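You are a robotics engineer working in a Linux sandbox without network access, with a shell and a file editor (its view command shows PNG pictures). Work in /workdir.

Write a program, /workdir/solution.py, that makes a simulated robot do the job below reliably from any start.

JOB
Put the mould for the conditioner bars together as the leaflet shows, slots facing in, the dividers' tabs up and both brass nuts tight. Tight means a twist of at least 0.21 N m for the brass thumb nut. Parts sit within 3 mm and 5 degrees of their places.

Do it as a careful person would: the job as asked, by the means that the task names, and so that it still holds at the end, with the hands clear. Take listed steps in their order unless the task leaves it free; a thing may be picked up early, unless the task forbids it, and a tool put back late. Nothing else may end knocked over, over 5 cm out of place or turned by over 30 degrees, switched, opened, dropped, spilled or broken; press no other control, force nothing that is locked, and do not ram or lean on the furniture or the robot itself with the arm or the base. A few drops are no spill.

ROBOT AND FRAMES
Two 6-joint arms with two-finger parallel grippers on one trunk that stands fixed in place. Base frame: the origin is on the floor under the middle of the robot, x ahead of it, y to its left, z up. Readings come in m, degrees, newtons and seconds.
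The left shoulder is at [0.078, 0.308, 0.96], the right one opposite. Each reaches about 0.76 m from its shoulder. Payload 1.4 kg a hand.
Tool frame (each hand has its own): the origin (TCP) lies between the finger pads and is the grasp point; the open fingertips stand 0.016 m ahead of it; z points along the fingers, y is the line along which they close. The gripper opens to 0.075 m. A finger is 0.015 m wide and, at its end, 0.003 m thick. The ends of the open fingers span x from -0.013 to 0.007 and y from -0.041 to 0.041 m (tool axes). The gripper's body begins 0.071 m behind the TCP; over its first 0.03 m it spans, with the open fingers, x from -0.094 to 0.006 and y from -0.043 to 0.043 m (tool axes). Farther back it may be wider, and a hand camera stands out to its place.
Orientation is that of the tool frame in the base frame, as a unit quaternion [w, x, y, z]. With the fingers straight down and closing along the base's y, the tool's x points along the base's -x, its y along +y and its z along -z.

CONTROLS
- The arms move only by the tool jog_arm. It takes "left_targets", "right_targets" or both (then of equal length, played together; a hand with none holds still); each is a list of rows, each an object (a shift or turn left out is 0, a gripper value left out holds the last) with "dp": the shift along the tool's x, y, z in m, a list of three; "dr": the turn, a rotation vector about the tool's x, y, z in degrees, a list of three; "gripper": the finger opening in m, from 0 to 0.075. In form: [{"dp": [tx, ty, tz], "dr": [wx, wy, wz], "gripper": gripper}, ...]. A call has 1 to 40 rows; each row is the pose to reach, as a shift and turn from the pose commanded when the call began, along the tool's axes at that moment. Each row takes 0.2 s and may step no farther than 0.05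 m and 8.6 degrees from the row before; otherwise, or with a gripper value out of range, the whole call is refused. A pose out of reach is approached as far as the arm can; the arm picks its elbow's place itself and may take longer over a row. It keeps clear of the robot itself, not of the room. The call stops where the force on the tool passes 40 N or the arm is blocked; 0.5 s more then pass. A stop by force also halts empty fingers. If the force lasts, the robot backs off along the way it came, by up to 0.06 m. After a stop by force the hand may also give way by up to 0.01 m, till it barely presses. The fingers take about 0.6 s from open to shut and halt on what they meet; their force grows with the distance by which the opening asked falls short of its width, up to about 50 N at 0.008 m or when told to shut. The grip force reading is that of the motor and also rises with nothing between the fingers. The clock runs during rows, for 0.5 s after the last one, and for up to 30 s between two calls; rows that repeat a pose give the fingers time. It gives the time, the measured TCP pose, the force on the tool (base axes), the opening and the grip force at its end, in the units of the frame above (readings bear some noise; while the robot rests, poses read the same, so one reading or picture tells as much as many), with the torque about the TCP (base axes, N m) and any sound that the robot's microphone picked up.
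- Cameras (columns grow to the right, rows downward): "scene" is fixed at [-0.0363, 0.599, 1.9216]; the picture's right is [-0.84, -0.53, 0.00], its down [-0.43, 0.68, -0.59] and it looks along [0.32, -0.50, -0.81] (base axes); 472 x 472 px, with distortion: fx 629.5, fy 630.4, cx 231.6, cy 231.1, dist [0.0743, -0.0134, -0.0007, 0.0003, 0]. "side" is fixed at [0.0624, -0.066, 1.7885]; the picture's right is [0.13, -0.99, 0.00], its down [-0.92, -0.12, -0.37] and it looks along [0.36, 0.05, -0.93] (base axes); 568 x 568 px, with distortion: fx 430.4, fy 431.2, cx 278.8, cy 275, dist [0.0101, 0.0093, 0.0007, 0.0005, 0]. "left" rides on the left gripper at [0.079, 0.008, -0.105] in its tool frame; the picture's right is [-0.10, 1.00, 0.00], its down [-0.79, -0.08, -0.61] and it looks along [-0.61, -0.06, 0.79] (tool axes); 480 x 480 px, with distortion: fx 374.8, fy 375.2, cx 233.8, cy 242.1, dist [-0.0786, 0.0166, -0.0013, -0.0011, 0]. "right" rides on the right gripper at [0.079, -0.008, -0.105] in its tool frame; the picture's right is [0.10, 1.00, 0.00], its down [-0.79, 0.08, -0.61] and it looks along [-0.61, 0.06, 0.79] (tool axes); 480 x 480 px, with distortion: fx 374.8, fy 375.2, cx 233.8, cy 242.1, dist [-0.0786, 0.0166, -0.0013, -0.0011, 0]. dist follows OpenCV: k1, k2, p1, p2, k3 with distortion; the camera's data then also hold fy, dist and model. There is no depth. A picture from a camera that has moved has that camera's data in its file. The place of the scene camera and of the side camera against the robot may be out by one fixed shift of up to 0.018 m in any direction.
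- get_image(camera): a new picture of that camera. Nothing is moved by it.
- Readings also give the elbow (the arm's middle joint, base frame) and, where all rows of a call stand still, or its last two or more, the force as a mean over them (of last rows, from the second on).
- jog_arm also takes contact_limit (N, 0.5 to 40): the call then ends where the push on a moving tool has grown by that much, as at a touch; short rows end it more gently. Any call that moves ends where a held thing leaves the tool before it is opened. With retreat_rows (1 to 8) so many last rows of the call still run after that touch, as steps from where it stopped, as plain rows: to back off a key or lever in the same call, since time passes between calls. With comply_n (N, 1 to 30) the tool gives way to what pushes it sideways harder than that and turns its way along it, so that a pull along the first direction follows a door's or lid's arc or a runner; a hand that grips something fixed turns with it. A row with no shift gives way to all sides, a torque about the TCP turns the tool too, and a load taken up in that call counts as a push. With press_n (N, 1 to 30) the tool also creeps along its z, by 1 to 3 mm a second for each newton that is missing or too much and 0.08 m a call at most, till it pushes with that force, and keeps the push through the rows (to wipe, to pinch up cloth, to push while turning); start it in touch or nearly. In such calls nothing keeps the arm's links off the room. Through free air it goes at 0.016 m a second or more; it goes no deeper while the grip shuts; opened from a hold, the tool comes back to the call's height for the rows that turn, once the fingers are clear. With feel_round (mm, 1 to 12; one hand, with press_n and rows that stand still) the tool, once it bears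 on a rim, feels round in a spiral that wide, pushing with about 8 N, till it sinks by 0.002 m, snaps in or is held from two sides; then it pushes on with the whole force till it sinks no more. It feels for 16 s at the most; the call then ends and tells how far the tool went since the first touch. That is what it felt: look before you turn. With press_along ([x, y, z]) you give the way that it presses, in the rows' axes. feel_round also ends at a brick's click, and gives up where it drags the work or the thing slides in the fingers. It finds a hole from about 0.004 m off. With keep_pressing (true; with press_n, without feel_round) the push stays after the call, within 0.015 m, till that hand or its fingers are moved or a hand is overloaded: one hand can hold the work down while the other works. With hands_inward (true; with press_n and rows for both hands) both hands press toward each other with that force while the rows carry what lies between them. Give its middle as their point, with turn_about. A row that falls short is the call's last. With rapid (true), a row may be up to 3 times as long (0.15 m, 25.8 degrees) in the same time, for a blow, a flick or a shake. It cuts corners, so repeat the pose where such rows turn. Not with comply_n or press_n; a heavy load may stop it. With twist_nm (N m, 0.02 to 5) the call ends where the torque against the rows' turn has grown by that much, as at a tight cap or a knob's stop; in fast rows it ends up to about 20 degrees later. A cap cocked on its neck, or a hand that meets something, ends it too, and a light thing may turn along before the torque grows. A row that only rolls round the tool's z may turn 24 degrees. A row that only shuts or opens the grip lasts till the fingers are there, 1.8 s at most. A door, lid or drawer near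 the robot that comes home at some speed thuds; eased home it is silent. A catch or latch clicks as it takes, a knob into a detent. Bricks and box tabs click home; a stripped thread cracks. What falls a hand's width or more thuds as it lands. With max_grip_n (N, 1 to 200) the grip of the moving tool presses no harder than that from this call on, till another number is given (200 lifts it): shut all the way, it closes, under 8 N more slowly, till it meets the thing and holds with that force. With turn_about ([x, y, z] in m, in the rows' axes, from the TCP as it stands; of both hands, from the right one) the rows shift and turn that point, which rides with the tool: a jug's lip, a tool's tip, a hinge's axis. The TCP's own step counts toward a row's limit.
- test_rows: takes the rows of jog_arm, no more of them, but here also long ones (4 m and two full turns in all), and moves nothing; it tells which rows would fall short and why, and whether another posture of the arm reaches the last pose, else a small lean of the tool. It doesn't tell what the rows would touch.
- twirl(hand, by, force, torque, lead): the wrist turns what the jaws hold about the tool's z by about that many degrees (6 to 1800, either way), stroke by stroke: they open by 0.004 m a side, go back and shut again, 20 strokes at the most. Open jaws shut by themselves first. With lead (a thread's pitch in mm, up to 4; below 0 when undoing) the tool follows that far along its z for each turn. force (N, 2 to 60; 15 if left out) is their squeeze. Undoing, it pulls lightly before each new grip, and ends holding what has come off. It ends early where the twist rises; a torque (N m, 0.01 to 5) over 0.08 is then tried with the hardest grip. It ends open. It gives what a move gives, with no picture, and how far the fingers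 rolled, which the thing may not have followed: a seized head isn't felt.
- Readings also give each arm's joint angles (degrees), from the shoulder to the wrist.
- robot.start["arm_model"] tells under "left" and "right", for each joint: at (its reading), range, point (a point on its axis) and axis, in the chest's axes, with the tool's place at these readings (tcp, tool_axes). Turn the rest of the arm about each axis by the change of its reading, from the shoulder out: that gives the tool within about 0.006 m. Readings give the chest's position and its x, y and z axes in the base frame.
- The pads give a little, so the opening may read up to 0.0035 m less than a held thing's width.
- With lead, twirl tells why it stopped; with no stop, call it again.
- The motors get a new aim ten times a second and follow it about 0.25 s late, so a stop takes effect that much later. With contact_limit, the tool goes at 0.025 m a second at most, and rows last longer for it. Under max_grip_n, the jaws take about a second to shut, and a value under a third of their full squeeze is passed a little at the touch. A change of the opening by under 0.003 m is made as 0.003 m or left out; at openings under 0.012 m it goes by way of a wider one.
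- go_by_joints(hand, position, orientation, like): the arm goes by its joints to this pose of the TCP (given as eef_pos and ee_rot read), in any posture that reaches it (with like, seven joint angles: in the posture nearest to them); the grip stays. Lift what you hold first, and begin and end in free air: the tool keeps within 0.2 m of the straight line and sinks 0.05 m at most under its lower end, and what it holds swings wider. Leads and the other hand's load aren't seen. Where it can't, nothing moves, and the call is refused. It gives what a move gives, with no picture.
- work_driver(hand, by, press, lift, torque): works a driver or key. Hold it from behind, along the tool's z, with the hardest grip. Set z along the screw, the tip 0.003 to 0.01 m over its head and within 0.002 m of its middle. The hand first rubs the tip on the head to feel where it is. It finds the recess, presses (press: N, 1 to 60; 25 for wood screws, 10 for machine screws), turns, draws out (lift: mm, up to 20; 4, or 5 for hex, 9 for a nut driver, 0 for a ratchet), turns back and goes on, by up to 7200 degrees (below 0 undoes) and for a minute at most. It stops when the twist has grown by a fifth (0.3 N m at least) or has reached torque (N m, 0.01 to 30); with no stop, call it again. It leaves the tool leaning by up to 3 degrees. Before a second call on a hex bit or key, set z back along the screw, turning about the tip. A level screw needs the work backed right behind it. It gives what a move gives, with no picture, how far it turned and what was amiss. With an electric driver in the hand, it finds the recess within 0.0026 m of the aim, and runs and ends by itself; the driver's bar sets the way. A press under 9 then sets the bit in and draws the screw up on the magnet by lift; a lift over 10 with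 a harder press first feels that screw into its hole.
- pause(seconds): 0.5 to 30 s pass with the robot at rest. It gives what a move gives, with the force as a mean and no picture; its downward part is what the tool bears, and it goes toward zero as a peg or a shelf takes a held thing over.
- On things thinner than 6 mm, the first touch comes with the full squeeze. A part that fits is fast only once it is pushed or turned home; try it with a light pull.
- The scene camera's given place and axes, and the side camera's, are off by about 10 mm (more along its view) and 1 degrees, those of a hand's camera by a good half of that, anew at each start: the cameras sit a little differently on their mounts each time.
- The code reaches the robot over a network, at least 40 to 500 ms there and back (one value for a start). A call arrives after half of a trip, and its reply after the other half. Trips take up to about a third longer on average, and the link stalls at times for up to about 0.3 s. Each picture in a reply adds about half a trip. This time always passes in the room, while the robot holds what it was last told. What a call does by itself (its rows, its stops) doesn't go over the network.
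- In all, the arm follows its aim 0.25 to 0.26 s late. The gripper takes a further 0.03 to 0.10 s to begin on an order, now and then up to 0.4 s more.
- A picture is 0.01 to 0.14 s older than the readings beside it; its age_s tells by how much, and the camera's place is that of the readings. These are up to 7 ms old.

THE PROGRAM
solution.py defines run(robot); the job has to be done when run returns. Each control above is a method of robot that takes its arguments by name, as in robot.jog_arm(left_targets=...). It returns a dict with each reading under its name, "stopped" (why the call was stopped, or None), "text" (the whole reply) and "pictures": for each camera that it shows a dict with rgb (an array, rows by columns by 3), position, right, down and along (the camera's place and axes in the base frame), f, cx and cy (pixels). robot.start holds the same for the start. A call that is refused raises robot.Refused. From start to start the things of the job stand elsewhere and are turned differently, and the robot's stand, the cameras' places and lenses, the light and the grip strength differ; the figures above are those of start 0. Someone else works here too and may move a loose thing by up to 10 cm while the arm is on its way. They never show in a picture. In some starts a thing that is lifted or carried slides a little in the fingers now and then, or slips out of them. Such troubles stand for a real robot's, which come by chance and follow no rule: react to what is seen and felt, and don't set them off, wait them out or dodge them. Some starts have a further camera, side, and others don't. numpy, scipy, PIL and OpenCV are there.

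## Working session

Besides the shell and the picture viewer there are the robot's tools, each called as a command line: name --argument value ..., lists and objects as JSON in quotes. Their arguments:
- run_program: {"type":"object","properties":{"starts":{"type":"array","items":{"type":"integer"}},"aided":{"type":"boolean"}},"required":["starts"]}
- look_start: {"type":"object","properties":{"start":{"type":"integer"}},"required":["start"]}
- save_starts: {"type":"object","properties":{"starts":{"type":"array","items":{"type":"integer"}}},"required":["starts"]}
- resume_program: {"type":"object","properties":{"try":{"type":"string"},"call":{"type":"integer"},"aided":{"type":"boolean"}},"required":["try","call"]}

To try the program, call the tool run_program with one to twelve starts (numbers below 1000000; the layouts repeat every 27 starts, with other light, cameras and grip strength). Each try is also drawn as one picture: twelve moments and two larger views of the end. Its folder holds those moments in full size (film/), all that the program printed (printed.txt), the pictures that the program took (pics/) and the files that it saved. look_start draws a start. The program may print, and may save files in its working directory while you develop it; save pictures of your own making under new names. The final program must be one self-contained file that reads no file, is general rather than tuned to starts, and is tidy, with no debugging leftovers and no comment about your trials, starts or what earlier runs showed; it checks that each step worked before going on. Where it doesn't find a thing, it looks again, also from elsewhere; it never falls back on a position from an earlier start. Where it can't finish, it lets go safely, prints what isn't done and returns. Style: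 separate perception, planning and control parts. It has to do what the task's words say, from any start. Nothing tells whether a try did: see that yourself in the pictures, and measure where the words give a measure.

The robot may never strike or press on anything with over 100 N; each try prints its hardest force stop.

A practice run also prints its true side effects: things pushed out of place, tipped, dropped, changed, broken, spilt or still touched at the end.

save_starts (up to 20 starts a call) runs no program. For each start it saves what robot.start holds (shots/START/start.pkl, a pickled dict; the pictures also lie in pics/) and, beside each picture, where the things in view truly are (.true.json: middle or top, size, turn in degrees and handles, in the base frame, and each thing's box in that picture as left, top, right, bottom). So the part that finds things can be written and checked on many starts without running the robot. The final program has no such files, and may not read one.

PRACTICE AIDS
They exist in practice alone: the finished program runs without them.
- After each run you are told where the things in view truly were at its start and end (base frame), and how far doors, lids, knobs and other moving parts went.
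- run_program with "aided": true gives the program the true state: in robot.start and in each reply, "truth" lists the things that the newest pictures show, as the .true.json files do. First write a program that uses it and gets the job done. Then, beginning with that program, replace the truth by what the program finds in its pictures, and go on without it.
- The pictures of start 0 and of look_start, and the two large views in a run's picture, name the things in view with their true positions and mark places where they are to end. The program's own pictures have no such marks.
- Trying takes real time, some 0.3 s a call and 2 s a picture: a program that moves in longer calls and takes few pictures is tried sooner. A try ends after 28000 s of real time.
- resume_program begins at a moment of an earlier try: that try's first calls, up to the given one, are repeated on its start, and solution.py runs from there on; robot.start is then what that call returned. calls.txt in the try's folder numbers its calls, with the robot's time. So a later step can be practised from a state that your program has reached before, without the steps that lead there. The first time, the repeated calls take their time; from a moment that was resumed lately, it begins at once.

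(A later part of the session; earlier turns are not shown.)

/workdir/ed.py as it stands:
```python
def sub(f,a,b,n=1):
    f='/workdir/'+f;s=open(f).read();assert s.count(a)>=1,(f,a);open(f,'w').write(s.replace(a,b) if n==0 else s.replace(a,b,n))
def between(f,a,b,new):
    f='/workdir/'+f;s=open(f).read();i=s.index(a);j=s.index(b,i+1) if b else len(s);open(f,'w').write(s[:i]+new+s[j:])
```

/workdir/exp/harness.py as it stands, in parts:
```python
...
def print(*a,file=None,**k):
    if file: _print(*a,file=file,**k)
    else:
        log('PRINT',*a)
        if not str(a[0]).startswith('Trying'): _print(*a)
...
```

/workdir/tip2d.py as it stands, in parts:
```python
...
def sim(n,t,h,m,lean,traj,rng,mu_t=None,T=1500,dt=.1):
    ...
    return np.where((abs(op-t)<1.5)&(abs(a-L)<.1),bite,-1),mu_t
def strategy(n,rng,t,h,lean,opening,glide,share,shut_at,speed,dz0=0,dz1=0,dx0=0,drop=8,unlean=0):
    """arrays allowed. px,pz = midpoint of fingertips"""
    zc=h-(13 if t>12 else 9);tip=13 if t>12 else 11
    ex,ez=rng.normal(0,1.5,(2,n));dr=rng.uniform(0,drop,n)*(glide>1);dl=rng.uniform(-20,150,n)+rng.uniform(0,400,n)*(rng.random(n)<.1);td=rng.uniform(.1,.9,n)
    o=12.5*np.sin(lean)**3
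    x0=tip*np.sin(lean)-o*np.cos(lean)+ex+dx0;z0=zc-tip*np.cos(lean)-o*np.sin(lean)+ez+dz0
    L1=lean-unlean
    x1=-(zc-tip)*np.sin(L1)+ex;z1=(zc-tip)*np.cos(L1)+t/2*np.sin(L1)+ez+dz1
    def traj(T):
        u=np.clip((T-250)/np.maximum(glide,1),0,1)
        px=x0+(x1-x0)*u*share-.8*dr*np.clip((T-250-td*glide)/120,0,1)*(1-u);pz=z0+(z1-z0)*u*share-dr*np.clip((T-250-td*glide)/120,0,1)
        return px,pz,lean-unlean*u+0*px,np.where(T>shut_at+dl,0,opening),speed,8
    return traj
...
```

```bash
cd /workdir && cat > tip3.py <<'EOF'
from tip2d import *
import itertools
name=sys.argv[1];t,h,m=(14,55,140) if name=='side' else (10,47,30)
for ld in (10,20,30,38,46):
    lean=np.radians(ld);rng=np.random.default_rng(0);per=40
    rows=list(itertools.product((6,14,24),(0,.33,.66),(0,-6,-12,-20)));R=np.repeat(np.array(rows,float),per,0);n=len(R)
    b,mu=sim(n,t,h,m,lean,strategy(n,rng,t,h,lean,opening=t+25*np.tan(lean)+R[:,0],glide=800+0*R[:,0],share=R[:,1],dz1=R[:,2]/np.maximum(R[:,1],1e-3)*(R[:,1]>0),dz0=0,shut_at=1700,speed=.125,drop=7,zfix=R[:,2]),rng,T=2900,dt=.25)
    b=b.reshape(3,3,4,per)
    print(name,ld)
    for i,mg in enumerate((6,14,24)): print('  margin',mg,' | '.join('sh%.1f '%s+' '.join('%3d/%2d'%(100*(b[i,j,k]>8).mean(),np.median(b[i,j,k])) for k in range(4)) for j,s in enumerate((0,.33,.66))))
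EOF
python3 - <<'EOF'
from ed import *
sub('tip2d.py','drop=8,unlean=0):','drop=8,unlean=0,zfix=None):')
sub('tip2d.py','pz=z0+(z1-z0)*u*share-','pz=z0+((z1-z0)*share if zfix is None else zfix)*u-')
EOF
python3 tip3.py side > v/o1.txt & python3 tip3.py wall > v/o2.txt; wait; echo "cols: down 0,6,12,20 mm; ok%/bite"; cat v/o1.txt v/o2.txt
```

```text
cols: down 0,6,12,20 mm; ok%/bite
side 10
  margin 6 sh0.0 100/30 100/35 100/42 100/50 | sh0.3 100/29 100/35 100/42  97/50 | sh0.7 100/29 100/35 100/42  97/50
  margin 14 sh0.0 100/30 100/37 100/41 100/51 | sh0.3 100/29 100/36 100/41 100/50 | sh0.7 100/29 100/36 100/43 100/50
  margin 24 sh0.0 100/30 100/36 100/42 100/50 | sh0.3 100/29 100/36 100/42 100/50 | sh0.7 100/31 100/36 100/42 100/51
side 20
  margin 6 sh0.0 100/30 100/35 100/42 100/51 | sh0.3 100/29  97/35  97/42 100/51 | sh0.7 100/29 100/35 100/42  97/50
  margin 14 sh0.0 100/29 100/37 100/41 100/51 | sh0.3 100/29 100/36 100/41 100/50 | sh0.7 100/29 100/36 100/43 100/50
  margin 24 sh0.0 100/29 100/36 100/42 100/51 | sh0.3 100/28 100/36 100/42 100/50 | sh0.7 100/30 100/36 100/42 100/52
side 30
  margin 6 sh0.0  95/28 100/35 100/42 100/51 | sh0.3 100/28  97/34  95/42  90/52 | sh0.7 100/28 100/34  87/42  85/50
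  margin 14 sh0.0  95/28 100/36 100/41 100/52 | sh0.3 100/28 100/35 100/41  97/50 | sh0.7 100/27 100/35  90/42  87/50
  margin 24 sh0.0  95/28 100/35 100/42 100/51 | sh0.3 100/27 100/35 100/42 100/51 | sh0.7 100/29 100/35 100/42 100/52
side 38
  margin 6 sh0.0  75/26  97/34 100/42 100/52 | sh0.3 100/26  97/33  87/41  92/52 | sh0.7  92/26  95/33  72/39  42/-1
  margin 14 sh0.0  80/26  97/35 100/41 100/52 | sh0.3 100/26 100/34  97/40  95/51 | sh0.7  97/26  85/33  32/-1  22/-1
  margin 24 sh0.0  80/26  97/34 100/42 100/52 | sh0.3  97/25 100/35 100/41 100/51 | sh0.7  97/28  92/33  82/40  52/46
side 46
  margin 6 sh0.0  42/-1  77/32  95/41  87/52 | sh0.3  85/23  87/31  90/41  87/52 | sh0.7  90/24  87/31  52/35  17/-1
  margin 14 sh0.0  25/-1  80/33  75/40  75/52 | sh0.3  52/18  85/32  97/40  92/51 | sh0.7  85/23  92/32  27/-1  10/-1
  margin 24 sh0.0  50/ 9  77/33  82/41  85/52 | sh0.3  72/22  82/33  82/41  75/50 | sh0.7  85/25  80/31  35/-1  10/-1
wall 10
  margin 6 sh0.0 100/24 100/29 100/36 100/44 | sh0.3 100/23 100/29 100/36 100/44 | sh0.7 100/23 100/28 100/36  97/44
  margin 14 sh0.0 100/23 100/31 100/35 100/44 | sh0.3 100/23 100/29 100/35 100/43 | sh0.7 100/23 100/30 100/37 100/44
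  margin 24 sh0.0 100/23 100/30 100/36 100/44 | sh0.3 100/22 100/30 100/35 100/43 | sh0.7 100/24 100/30 100/36 100/45
wall 20
  margin 6 sh0.0 100/23 100/29 100/36 100/44 | sh0.3 100/23 100/29 100/36 100/44 | sh0.7 100/22 100/28  95/36 100/44
  margin 14 sh0.0 100/23 100/30 100/35 100/45 | sh0.3 100/22 100/29 100/35 100/44 | sh0.7 100/22 100/30 100/37 100/44
  margin 24 sh0.0 100/23 100/29 100/36 100/44 | sh0.3 100/22 100/30 100/35 100/44 | sh0.7 100/24 100/29 100/36 100/45
wall 30
  margin 6 sh0.0 100/22 100/28 100/35 100/45 | sh0.3 100/21  92/27  90/35  82/45 | sh0.7  95/21  85/27  70/34  72/43
  margin 14 sh0.0 100/21 100/30 100/35 100/45 | sh0.3 100/21 100/28 100/34  97/44 | sh0.7 100/21  97/29  62/32  60/40
  margin 24 sh0.0 100/22 100/29 100/35 100/45 | sh0.3 100/20 100/29 100/35 100/44 | sh0.7 100/23 100/29 100/35 100/45
wall 38
  margin 6 sh0.0  92/20 100/27 100/35  97/45 | sh0.3 100/20  87/26  87/35  75/44 | sh0.7  90/19  77/26  65/32  67/41
  margin 14 sh0.0  92/20 100/29 100/34 100/45 | sh0.3 100/20 100/27  95/34  95/44 | sh0.7 100/20  65/24  47/-1  20/-1
  margin 24 sh0.0  95/20 100/28 100/35 100/45 | sh0.3 100/19 100/28 100/35 100/44 | sh0.7 100/21  95/27  95/34  57/39
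wall 46
  margin 6 sh0.0  75/17  97/26 100/35 100/44 | sh0.3  97/18  95/25  92/35  80/42 | sh0.7  92/18  87/24  60/30  32/-1
  margin 14 sh0.0  85/17  97/28 100/34 100/44 | sh0.3 100/17 100/26 100/34  97/43 | sh0.7  95/18  72/23  42/-1  20/-1
  margin 24 sh0.0  80/17  97/27 100/35 100/45 | sh0.3  97/17 100/27 100/35 100/43 | sh0.7  97/19  92/26  75/30  20/-1
```

```bash
cd /workdir && cat > tip3.py <<'EOF'
from tip2d import *
import itertools
name=sys.argv[1];t,h,m=(14,55,140) if name=='side' else (10,47,30)
for ld in (30,38,42,46):
    lean=np.radians(ld);rng=np.random.default_rng(0);per=100
    offs=np.array((.5,.75,1,1.25))*26*np.sin(lean)**2
    rows=list(itertools.product((14,24),(400,600,1400),offs));R=np.repeat(np.array(rows,float),per,0);n=len(R)
    span=(h-26+0*lean if t>12 else h-20)*np.sin(lean)+(13 if t>12 else 11)*np.sin(lean)-12.5*np.sin(lean)**3*np.cos(lean)
    D=2
    b,mu=sim(n,t,h,m,lean,strategy(n,rng,t,h,lean,opening=t+25*np.tan(lean)+R[:,0],glide=400+0*R[:,0],share=(R[:,2]*np.cos(lean)-D*np.sin(lean))/span,shut_at=R[:,1],speed=.125,drop=8,zfix=-R[:,2]*np.sin(lean)-D*np.cos(lean)),rng,T=2500,dt=.25)
    b=b.reshape(2,3,4,per)
    print(name,ld,offs.round())
    for i,mg in enumerate((14,24)): print('  margin',mg,' | '.join('at%d '%s+' '.join('%3d/%2d'%(100*(b[i,j,k]>8).mean(),np.median(b[i,j,k])) for k in range(4)) for j,s in enumerate((400,600,1400))))
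EOF
python3 tip3.py side > v/o1.txt & python3 tip3.py wall > v/o2.txt; wait; cat v/o1.txt v/o2.txt
```

```text
side 30 [3. 5. 6. 8.]
  margin 14 at400  99/33 100/34 100/34 100/36 | at600 100/33 100/34 100/34 100/35 | at1400 100/32 100/34 100/34 100/34
  margin 24 at400  99/33 100/34 100/33 100/35 | at600 100/32 100/34 100/34 100/35 | at1400 100/33 100/34 100/35 100/34
side 38 [ 5.  7. 10. 12.]
  margin 14 at400  99/33 100/36 100/36 100/39 | at600 100/34 100/35 100/36  98/38 | at1400 100/32 100/35 100/36  94/37
  margin 24 at400  99/34 100/35 100/35 100/38 | at600 100/32 100/35 100/36 100/38 | at1400 100/33 100/35 100/37 100/38
side 42 [ 6.  9. 12. 15.]
  margin 14 at400  97/33 100/37 100/38  99/41 | at600 100/34 100/36  99/38  99/40 | at1400 100/33 100/36 100/38  89/39
  margin 24 at400 100/34  99/36 100/37 100/41 | at600  99/33  99/36 100/38 100/40 | at1400  99/33 100/36 100/39 100/40
side 46 [ 7. 10. 13. 17.]
  margin 14 at400  85/33  93/38  94/40  95/45 | at600  70/32  80/36  94/40  95/43 | at1400  80/32  85/36  94/40  93/42
  margin 24 at400  84/34  85/36  85/38  88/43 | at600  75/31  89/37  86/40  83/42 | at1400  80/32  76/35  89/40  86/42
wall 30 [3. 5. 6. 8.]
  margin 14 at400 100/26 100/28 100/27 100/29 | at600 100/26 100/27 100/27 100/28 | at1400 100/26 100/27 100/27 100/28
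  margin 24 at400 100/26 100/27 100/27 100/28 | at600 100/26 100/27 100/27 100/28 | at1400 100/26 100/27 100/28 100/28
wall 38 [ 5.  7. 10. 12.]
  margin 14 at400 100/26 100/29 100/30 100/33 | at600 100/27 100/29 100/30  96/31 | at1400 100/26 100/28 100/30  89/30
  margin 24 at400 100/27 100/28 100/29 100/32 | at600 100/26 100/28 100/30 100/31 | at1400 100/27 100/28 100/30 100/31
wall 42 [ 6.  9. 12. 15.]
  margin 14 at400 100/27 100/30 100/32  97/35 | at600 100/27  99/30  98/31  91/33 | at1400  99/26 100/29  97/31  83/32
  margin 24 at400 100/27 100/29 100/31 100/34 | at600 100/26 100/30 100/32 100/34 | at1400 100/27 100/30 100/32 100/33
wall 46 [ 7. 10. 13. 17.]
  margin 14 at400 100/28 100/32 100/34  99/38 | at600 100/28 100/31 100/34  97/36 | at1400  99/27 100/31 100/34  97/36
  margin 24 at400 100/28  99/31 100/33 100/38 | at600 100/27 100/31 100/34  94/36 | at1400 100/27 100/31 100/35 100/36
```

```bash
cd /workdir && wc -l src/*.py && ls exp runs | head -100
```

```text
   115 src/a_geometry.py
   282 src/b_shapes.py
   412 src/c_picture.py
   316 src/d_estimate.py
   304 src/e_detect.py
   181 src/f_paths.py
    43 src/f_seats.py
   330 src/g_grasps.py
    63 src/g_push.py
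   156 src/g_site.py
   255 src/h_arm.py
   232 src/i_cell.py
   450 src/j_skills.py
   184 src/k_job.py
  3323 total
exp:
B9.pkl
base0.py
e1.py
e2.py
e3.py
fitarm.py
fitfinger.py
full.py
harness.py
kin0.py
kin1.py
mont.py
sfm.py
sfm9.pkl
tomo.py
tomo2.py
which.py
x1.py
x2.py
x3.py
x4.py
x5.py
x6.py
x_lean.py
x_log.py
x_take.py

runs:
002_start1
004_start0
005_start9
006_start13
006_start14
006_start17
006_start25
006_start3
006_start8
007_start3
008_start10
008_start12
008_start13
008_start14
008_start17
008_start18
008_start20
008_start25
008_start26
008_start3
008_start5
008_start8
009_start20
009_start5
010_start0
010_start1
010_start2
010_start20
010_start5
010_start9
011_start5
012_start2
012_start5
013_start5
014_start20
015_start20
016_start20
017_start20
018_start20
019_start0
019_start1
019_start11
019_start15
019_start16
019_start19
019_start2
019_start21
019_start4
019_start6
019_start7
019_start9
020_start0
020_start1
020_start11
020_start16
020_start19
020_start2
020_start21
020_start4
020_start5
020_start6
020_start7
020_start9
021_start1
021_start12
021_start13
021_start14
021_start17
021_start19
021_start25
021_start3
```

```bash
cd /workdir && cat src/g_grasps.py
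```

```text
# ======================================================================================
# Planning: grasps and regrasps
# ======================================================================================

# The hand comes in along its own axis from this far back; to the other hand, from farther.
APPROACH, STANDOFF = 0.045, 0.1
# By how much the fingers may open beyond a part's width, to take it and to leave it.
TAKING, LEAVING = np.array([0.024, 0.014]), np.array([0.016, 0.010, 0.005])
LEANS = np.array([0, 10, -10, 20, -20, 30, -30, 38, -38, 46, -46]) * DEG
BITE = 0.025    # how far down a side or an end wall the fingers reach
REGRASP_COST, HANDOVER_COST = 3.0, 4.0
SPINS = 12


@dataclass(eq=False)
class Grasp:
    tool: np.ndarray        # the tool's pose in the shape's frame
    contact: np.ndarray     # the point between the fingers, in the shape's frame
    width: float
    cost: float
    swings: bool = False    # whether leaning fingers swing the part into line as they shut
    leeway: float = 0.0     # 1 for a grasp that has been made, where less room will do


def grasp_family(contacts, lines, approaches, pitches, tips, width, swings=False):
    """Grasps that pivot about the closing line; tips is how far the fingers reach past it (mm)."""
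    family = []
    for contact, line, approach, pitch, tip in itertools.product(contacts, lines, approaches, pitches, tips):
        contact = np.array(contact) * MM
        along = rot(line * pitch * DEG) @ approach
        tool = pose(contact + (tip - 16) * MM * along,
                    np.column_stack([np.cross(line, along), line, along]))
        cost = 6 * abs(contact[0]) + 0.04 * max(9 - tip, 0)
        family.append(Grasp(tool, contact, width * MM, cost, swings))
    return family


def far_nut_grasps():
    """Grasps for a nut at the end of the reach: high on its head, or with the camera rolled aside."""
    def family(z, pitches, tip, width):
        return grasp_family([(0, 0, z)], (Y, -Y), [-Z], pitches + [-pitch for pitch in pitches], [tip], width)

    rolled = [replace(grasp, tool=grasp.tool @ pose(rotation=turns(2, roll * DEG)), cost=1.0)
              for grasp in family(17.5, [54, 58], 5, 30) for roll in (-28, 28)]
    grasps = rolled + family(16, [49, 53], 4, 27.3) + family(8, [128, 131, 134], 4, 27.3)
    return [replace(grasp, cost=grasp.cost + 1) for grasp in grasps]


PITCHES, FINE_PITCHES, FLAT_PITCHES = range(-40, 41, 10), range(-45, 46, 5), (-40, -20, 0, 20, 40)
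XS, YS, ZS = (X, -X), (Y, -Y), (Z, -Z)
GRASPS = {
    BASE: grasp_family([(0, 0, 48)], YS, [-Z], PITCHES, [10], 8),   # on a stud, from its foot
    SIDE: (grasp_family([(x, 0, 42) for x in (-36, -12, 12, 36)], YS, [-Z], PITCHES, [13], 14, True)
           + grasp_family([(x, 0, 27.5) for x in (-30, 0, 30)], ZS, YS, FLAT_PITCHES, [2], 55)),
    WALL: (grasp_family([(x, 0, 38) for x in (-14, 0, 14)], YS, [-Z], FINE_PITCHES, [11], 10, True)
           + grasp_family([(0, 0, 18)], XS, YS, FLAT_PITCHES, [3, 0], 67)),
    DIVIDER: (grasp_family([(0, 0, 58)], YS, [-Z], FINE_PITCHES, [12], 3)
              + grasp_family([(0, 0, 22)], XS, YS, FLAT_PITCHES, [0.5, -2, -5], 67)),
    BAR: (grasp_family([(0, 0, 5)], YS, [-Z], FINE_PITCHES, [4], 34)
          + grasp_family([(-22, 0, 5), (22, 0, 5)], YS, ZS, FLAT_PITCHES, [3.5, 0], 34)
          + grasp_family([(-22, 0, 5), (22, 0, 5)], ZS, YS, FLAT_PITCHES, [8], 10)),
    NUT: (grasp_family([(0, 0, 14)], YS, [-Z], np.arange(-180, 180, 7.5), [9, 5], 27.3)
          + grasp_family([(0, 0, 11)], YS, [-Z], np.arange(90, 271, 7.5), [3], 27.3)
          + far_nut_grasps()),
}
# Turns that leave a shape as it was.
SYMMETRIES = {shape: pose(rotation=turns(2, np.arange(count) * 2 * np.pi / count))
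              for shape, count in ((SIDE, 1), (WALL, 2), (DIVIDER, 2), (BAR, 2), (NUT, 24))}
# The ways in which a part may be put down between two grasps.
STOPOVERS = {SIDE: [UPRIGHT], WALL: [UPRIGHT], DIVIDER: [ON_BACK], BAR: [UPRIGHT],
             NUT: [UPRIGHT, FLIP_X, turns(1, np.pi / 2), turns(1, np.pi / 2)]}


def posture_cost(kinematics, tools, least=3 * DEG):
    """A small cost that grows near the joints' limits, and is infinite with less room than least."""
    room = kinematics.room(kinematics.solve(tools))
    return np.where(room > least, 0.8 * np.exp(-room.clip(0) / (9 * DEG)), np.inf)


def backed_off(tools, distance=APPROACH):
    return shifted(tools, -distance * tools[..., :3, 2])


def leaned(tools, pivots, angles):
    """Tool poses swung about level lines, through the pivots, that cross the closing line."""
    axes = unit(np.cross(Z, tools[..., :3, 1]))
    swing = Rotation.from_rotvec((axes * angles[..., None]).reshape(-1, 3)).as_matrix()
    return pose(pivots, swing.reshape(tools.shape[:-2] + (3, 3))) @ shifted(tools, -pivots)


def squared_up(shape, frame, line):
    """A pose; a round part's is turned about its axis till its y axis comes nearest to a line."""
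    if shape is not NUT:
        return frame
    return frame @ pose(rotation=turns(2, np.arctan2(-frame[:3, 0] @ line, frame[:3, 1] @ line)))


def reaching(frames, grasp, leans):
    """Where leaning hands reach round an upright part, with both fingers equally near to it."""
    tools = leaned(frames @ grasp.tool, carry(frames, grasp.contact[None])[..., 0, :], leans)
    lines = tools[..., :3, 1]
    return shifted(tools, -BITE / 2 * (np.sin(leans) ** 2 * lines[..., 2])[..., None] * lines)


def snug(grasp, leans):
    """The opening at which those fingers touch the part."""
    return grasp.width + BITE * abs(np.tan(leans))


def tipping(frames, grasp, leans):
    """Where those hands end if they tip the part into line, over the edge of its foot."""
    feet = carry(frames, grasp.contact[None] * (1, 1, 0))[..., 0, :]
    return shifted(leaned(frames @ grasp.tool, feet, leans),
                   grasp.width / 2 * abs(np.sin(leans))[..., None] * Z)


@dataclass
class Hold:
    """A hand on a part: the part's pose, the grasp, and how the hand leans as it takes it."""
    hand: str
    frame: np.ndarray
    grasp: Grasp
    lean: np.float64
    opening: float

    @property
    def tool(self):
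        return reaching(self.frame, self.grasp, self.lean)


class Holds:
    """The cost of each state, that is each hand with each grasp, on a part at each of some poses.

    The hand must be able to back off and to rise from there, and may tilt only so far.
    Without obstacles, only its reach counts.
    """

    def __init__(self, arms, obstacles, frames, grasps, margins, leans=LEANS[:1], rise=0.02,
                 tilt=63 * DEG, facing=False):
        self.frames, self.states = frames, list(itertools.product(HANDS, grasps))
        self.leans, self.margins = np.array(list(itertools.product(leans, margins))).T
        self.obstacles, self.rise, self.tilt, self.facing = obstacles, rise, tilt, facing
        table = np.array([self._costs(arms[hand], grasp) for hand, grasp in self.states])
        self.costs, self.ways = table.min(2).T, table.argmin(2).T

    def _openings(self, grasp):
        return np.minimum(snug(grasp, self.leans) + self.margins, WIDE_OPEN)

    def _costs(self, arm, grasp):
        frames = np.repeat(self.frames[:, None], len(self.leans), 1)
        tools = frames @ grasp.tool
        live = (abs(tools[..., 2, 1]) < 0.42) | self.facing
        live &= (self.leans == 0) | grasp.swings & (frames[..., 2, 2] > 0.97)
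        if self.leans.any():
            tools = reaching(frames, grasp, self.leans)
        tilts = np.arccos(np.clip(-tools[..., 2, 2], -1, 1))
        live &= tilts < self.tilt
        if self.facing:
            live &= arm.kinematics.sign * tools[..., 1, 2] > 0.4
        costs = np.where(live, grasp.cost + 0.4 * tilts ** 2 + 0.6 * abs(self.leans)
                         + 15 * (self.margins.max() - self.margins), np.inf)
        for moved in (lambda t: t, backed_off,
                      lambda t: backed_off(t, STANDOFF) if self.facing else shifted(t, self.rise * Z)):
            live = np.isfinite(costs)
            if live.any():
                costs[live] += posture_cost(arm.kinematics, moved(tools[live]),
                                            (3 - 2.5 * grasp.leeway) * DEG) / 2
        openings = self._openings(grasp)
        for opening in np.unique(openings):
            live = np.isfinite(costs) & (openings == opening)
            if self.obstacles and live.any():
                points = hand_points(arm.eye, opening, coarse=len(frames) > 60)
                clearance = self.obstacles.clearance(tools[live], points, floor_weight=3)
                if self.leans.any():
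                    clearance = np.minimum(clearance, 2 * MM + self.obstacles.clearance(
                        tipping(frames, grasp, self.leans)[live], points, floor_weight=3))
                costs[live] += np.where(clearance >= -4 * MM * grasp.leeway,
                                        np.exp(-clearance.clip(0) / (3 * MM)), np.inf)
        return costs

    def hold(self, place, state):
        (hand, grasp), way = self.states[state], self.ways[place, state]
        return Hold(hand, self.frames[place], grasp, self.leans[way], self._openings(grasp)[way])


def taking_holds(arms, obstacles, shape, frame, grasps):
    """The holds on a part that rests at a pose; a round one may be taken from any side."""
    frames = squared_up(shape, frame, np.cross(Z, frame[:3, 2]))[None]
    if shape is NUT:
        frames = frames @ SYMMETRIES[NUT][:12]
    return Holds(arms, obstacles, frames, grasps, TAKING, LEANS if shape in (SIDE, WALL) else LEANS[:1],
                 rise=HOLDER.high[2] * (shape is DIVIDER))


def seating_holds(arms, obstacles, shape, seats, grasps, margins):
    """The holds on a part in each of some seats, each way round that it fits.

    A hold on a nut must also let the hand turn it far enough to start it.
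    """
    frames = (seats[..., None, :, :] @ SYMMETRIES[shape]).reshape(-1, 4, 4)
    holds = Holds(arms, obstacles, frames, grasps, margins, rise=ENTRY[shape] + 0.02,
                  tilt=(33 if shape is NUT else 52) * DEG)
    if shape is NUT:
        count = len(SYMMETRIES[NUT])
        shares = np.isfinite(holds.costs).reshape(-1, count, len(holds.states)).mean(1).repeat(count, 0)
        holds.costs += np.where(shares > 0.3, 3 * (0.65 - shares).clip(0), np.inf)
    return holds


def free_rests(shape, rotations, obstacles, table, count=96):
    """Random poses in which a shape would rest firmly on one level, clear of everything.

    They come in runs of SPINS; those of a round part share their place and how it lies.
    """
    spots = MAP.points[table & (MAP.points[..., 0] < 0.62)]
    run = SPINS if shape is NUT else 1
    spins = np.arange(run) * 2 * np.pi / run
    points = thin_out(shape.points, 12 * MM)
    widened = (points - shape.centre) * (1 + 0.012 / (shape.high - shape.centre)) + shape.centre
    found = np.zeros((0, 4, 4))
    for _ in range(40):
        tries = 2400 // run
        places = spots[RANDOM.integers(len(spots), size=tries)].repeat(run, 0)
        turned = (turns(2, (RANDOM.uniform(0, 2 * np.pi, (tries, 1)) + spins).ravel())
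                  @ np.array(rotations)[RANDOM.integers(len(rotations), size=tries)].repeat(run, 0))
        frames = resting(shape, turned, places, obstacles.ground[obstacles.GRID.index(places)])
        around = carry(frames, widened)
        fine = np.ptp(obstacles.ground[obstacles.GRID.index(around)], axis=1) == 0
        fine &= table[MAP.index(around)].all(1)
        fine[fine] = obstacles.clearance(frames[fine], points, floor_weight=0) >= 14 * MM
        found = np.vstack([found, frames[fine.reshape(-1, run).all(1).repeat(run)]])
        if len(found) >= count * SPINS:
            break
    return found[:min(count, len(found) // SPINS) * SPINS]


def meeting_places(shape, obstacles, count=2500):
    """Random poses of a shape in the air between the arms."""
    rotations = Rotation.random(count, random_state=RANDOM).as_matrix()
    centres = RANDOM.uniform((0.33, -0.06, 0.85), (0.48, 0.06, 0.92), (count, 3))
    frames = pose(centres - rotations @ shape.centre, rotations)
    return frames[obstacles.clearance(frames, thin_out(shape.points, 12 * MM)) >= 24 * MM]


def gap_between(first, second):
    """About how far two open hands on one part stay apart; each is given as its eye and its hold."""
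    gaps = []
    for (eye, hold), (other_eye, other_hold) in ((first, second), (second, first)):
        points = carry(inverse(other_hold.grasp.tool) @ hold.grasp.tool,
                       hand_points(eye, hold.opening, coarse=True))
        gaps += [shape.depth(carry(inverse(frame), points)).min()
                 for shape, frame in hand_pieces(other_eye, other_hold.opening)]
    return min(gaps)


class Route:
    """The cost that remains, from each state, till a part is in one of some seats.

    At first only the direct ways count. A grasp that a hand has now may be given as held.
    """

    def __init__(self, arms, obstacles, shape, seats, held=None):
        self.arms, self.obstacles, self.shape = arms, obstacles, shape
        self.grasps = GRASPS[shape] + [held] * (held is not None)
        self.seated = seating_holds(arms, obstacles, shape, seats, self.grasps, LEAVING)
        self.options = np.array([self.seated.costs.min(0)] + [[np.inf] * len(self.seated.states)] * 2)
        self.takeable = np.array([0 if grasp.leeway == 0 else np.inf for _, grasp in self.seated.states])

    @property
    def remaining(self):
        return self.options.min(0)

    def add_regrasps(self, table):
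        """Lets the part also be put down and taken anew, or handed over."""
        frames = free_rests(self.shape, STOPOVERS[self.shape], self.obstacles, table)
        self.resting = Holds(self.arms, self.obstacles, frames, self.grasps, TAKING[:1], rise=0.01)
        self.meeting, self.handovers = self._handovers()
        all_round = (self.shape is NUT) & (abs(frames[:, 2, 2]) > 0.9)
        for _ in range(6):
            onward = self.remaining + self.takeable
            takes = (self.resting.costs + onward).min(1)
            takes = np.where(all_round, takes.reshape(-1, SPINS).min(1).repeat(SPINS), takes)
            self.via_rest = self.resting.costs + REGRASP_COST + takes[:, None]
            self.via_hand = self.handovers + onward
            self.options[1:] = self.via_rest.min(0, initial=np.inf), self.via_hand.min(1)

    def _handovers(self):
        """The holds in the air, and the cost of each handover from one state to another."""
        count = len(self.grasps)
        handovers = np.full((2 * count, 2 * count), np.inf)
        if self.shape is NUT:
            return None, handovers
        meeting = Holds(self.arms, self.obstacles, meeting_places(self.shape, self.obstacles),
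                        self.grasps, TAKING[:1], facing=True)
        for left in range(count):
            live = np.flatnonzero(np.isfinite(meeting.costs[:, left]))
            costs = (meeting.costs[live, left, None] + meeting.costs[live, count:]).min(0, initial=np.inf)
            for right in count + np.flatnonzero(np.isfinite(costs)):
                pair = [(self.arms[hand].eye, meeting.hold(0, state))
                        for hand, state in zip(HANDS, (left, right))]
                if pair[0][1].grasp.tool[:3, 2] @ pair[1][1].grasp.tool[:3, 2] < 0.3:
                    gap = gap_between(*pair)
                    if gap > 7 * MM:
                        handovers[left, right] = handovers[right, left] = (
                            HANDOVER_COST + costs[right - count] + 3 * np.exp(-gap / (8 * MM)))
        return meeting, handovers

    def best_take(self, frame, obstacles, failures):
        """The cost and the hold of the best way to take a part that rests at a pose.

        failures counts how often each state has been tried in vain.
        """
        holds = taking_holds(self.arms, obstacles, self.shape, frame, self.grasps)
        totals = holds.costs + self.remaining + [1.5 * failures[state] for state in holds.states]
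        place, state = np.unravel_index(totals.argmin(), totals.shape)
        return totals[place, state], holds.hold(place, state)

    def held_state(self, hand):
        return self.seated.states.index((hand, self.grasps[-1]))

    def best_move(self, state):
        """What to do next from a state: "seat" or "rest" with its hold, or "pass" with both."""
        option = self.options[:, state].argmin()
        if option == 0:
            return "seat", self.seated.hold(self.seated.costs[:, state].argmin(), state)
        if option == 1:
            return "rest", self.resting.hold(self.via_rest[:, state].argmin(), state)
        taker = self.via_hand[state].argmin()
        place = (self.meeting.costs[:, state] + self.meeting.costs[:, taker]).argmin()
        return "pass", (self.meeting.hold(place, state), self.meeting.hold(place, taker))
```

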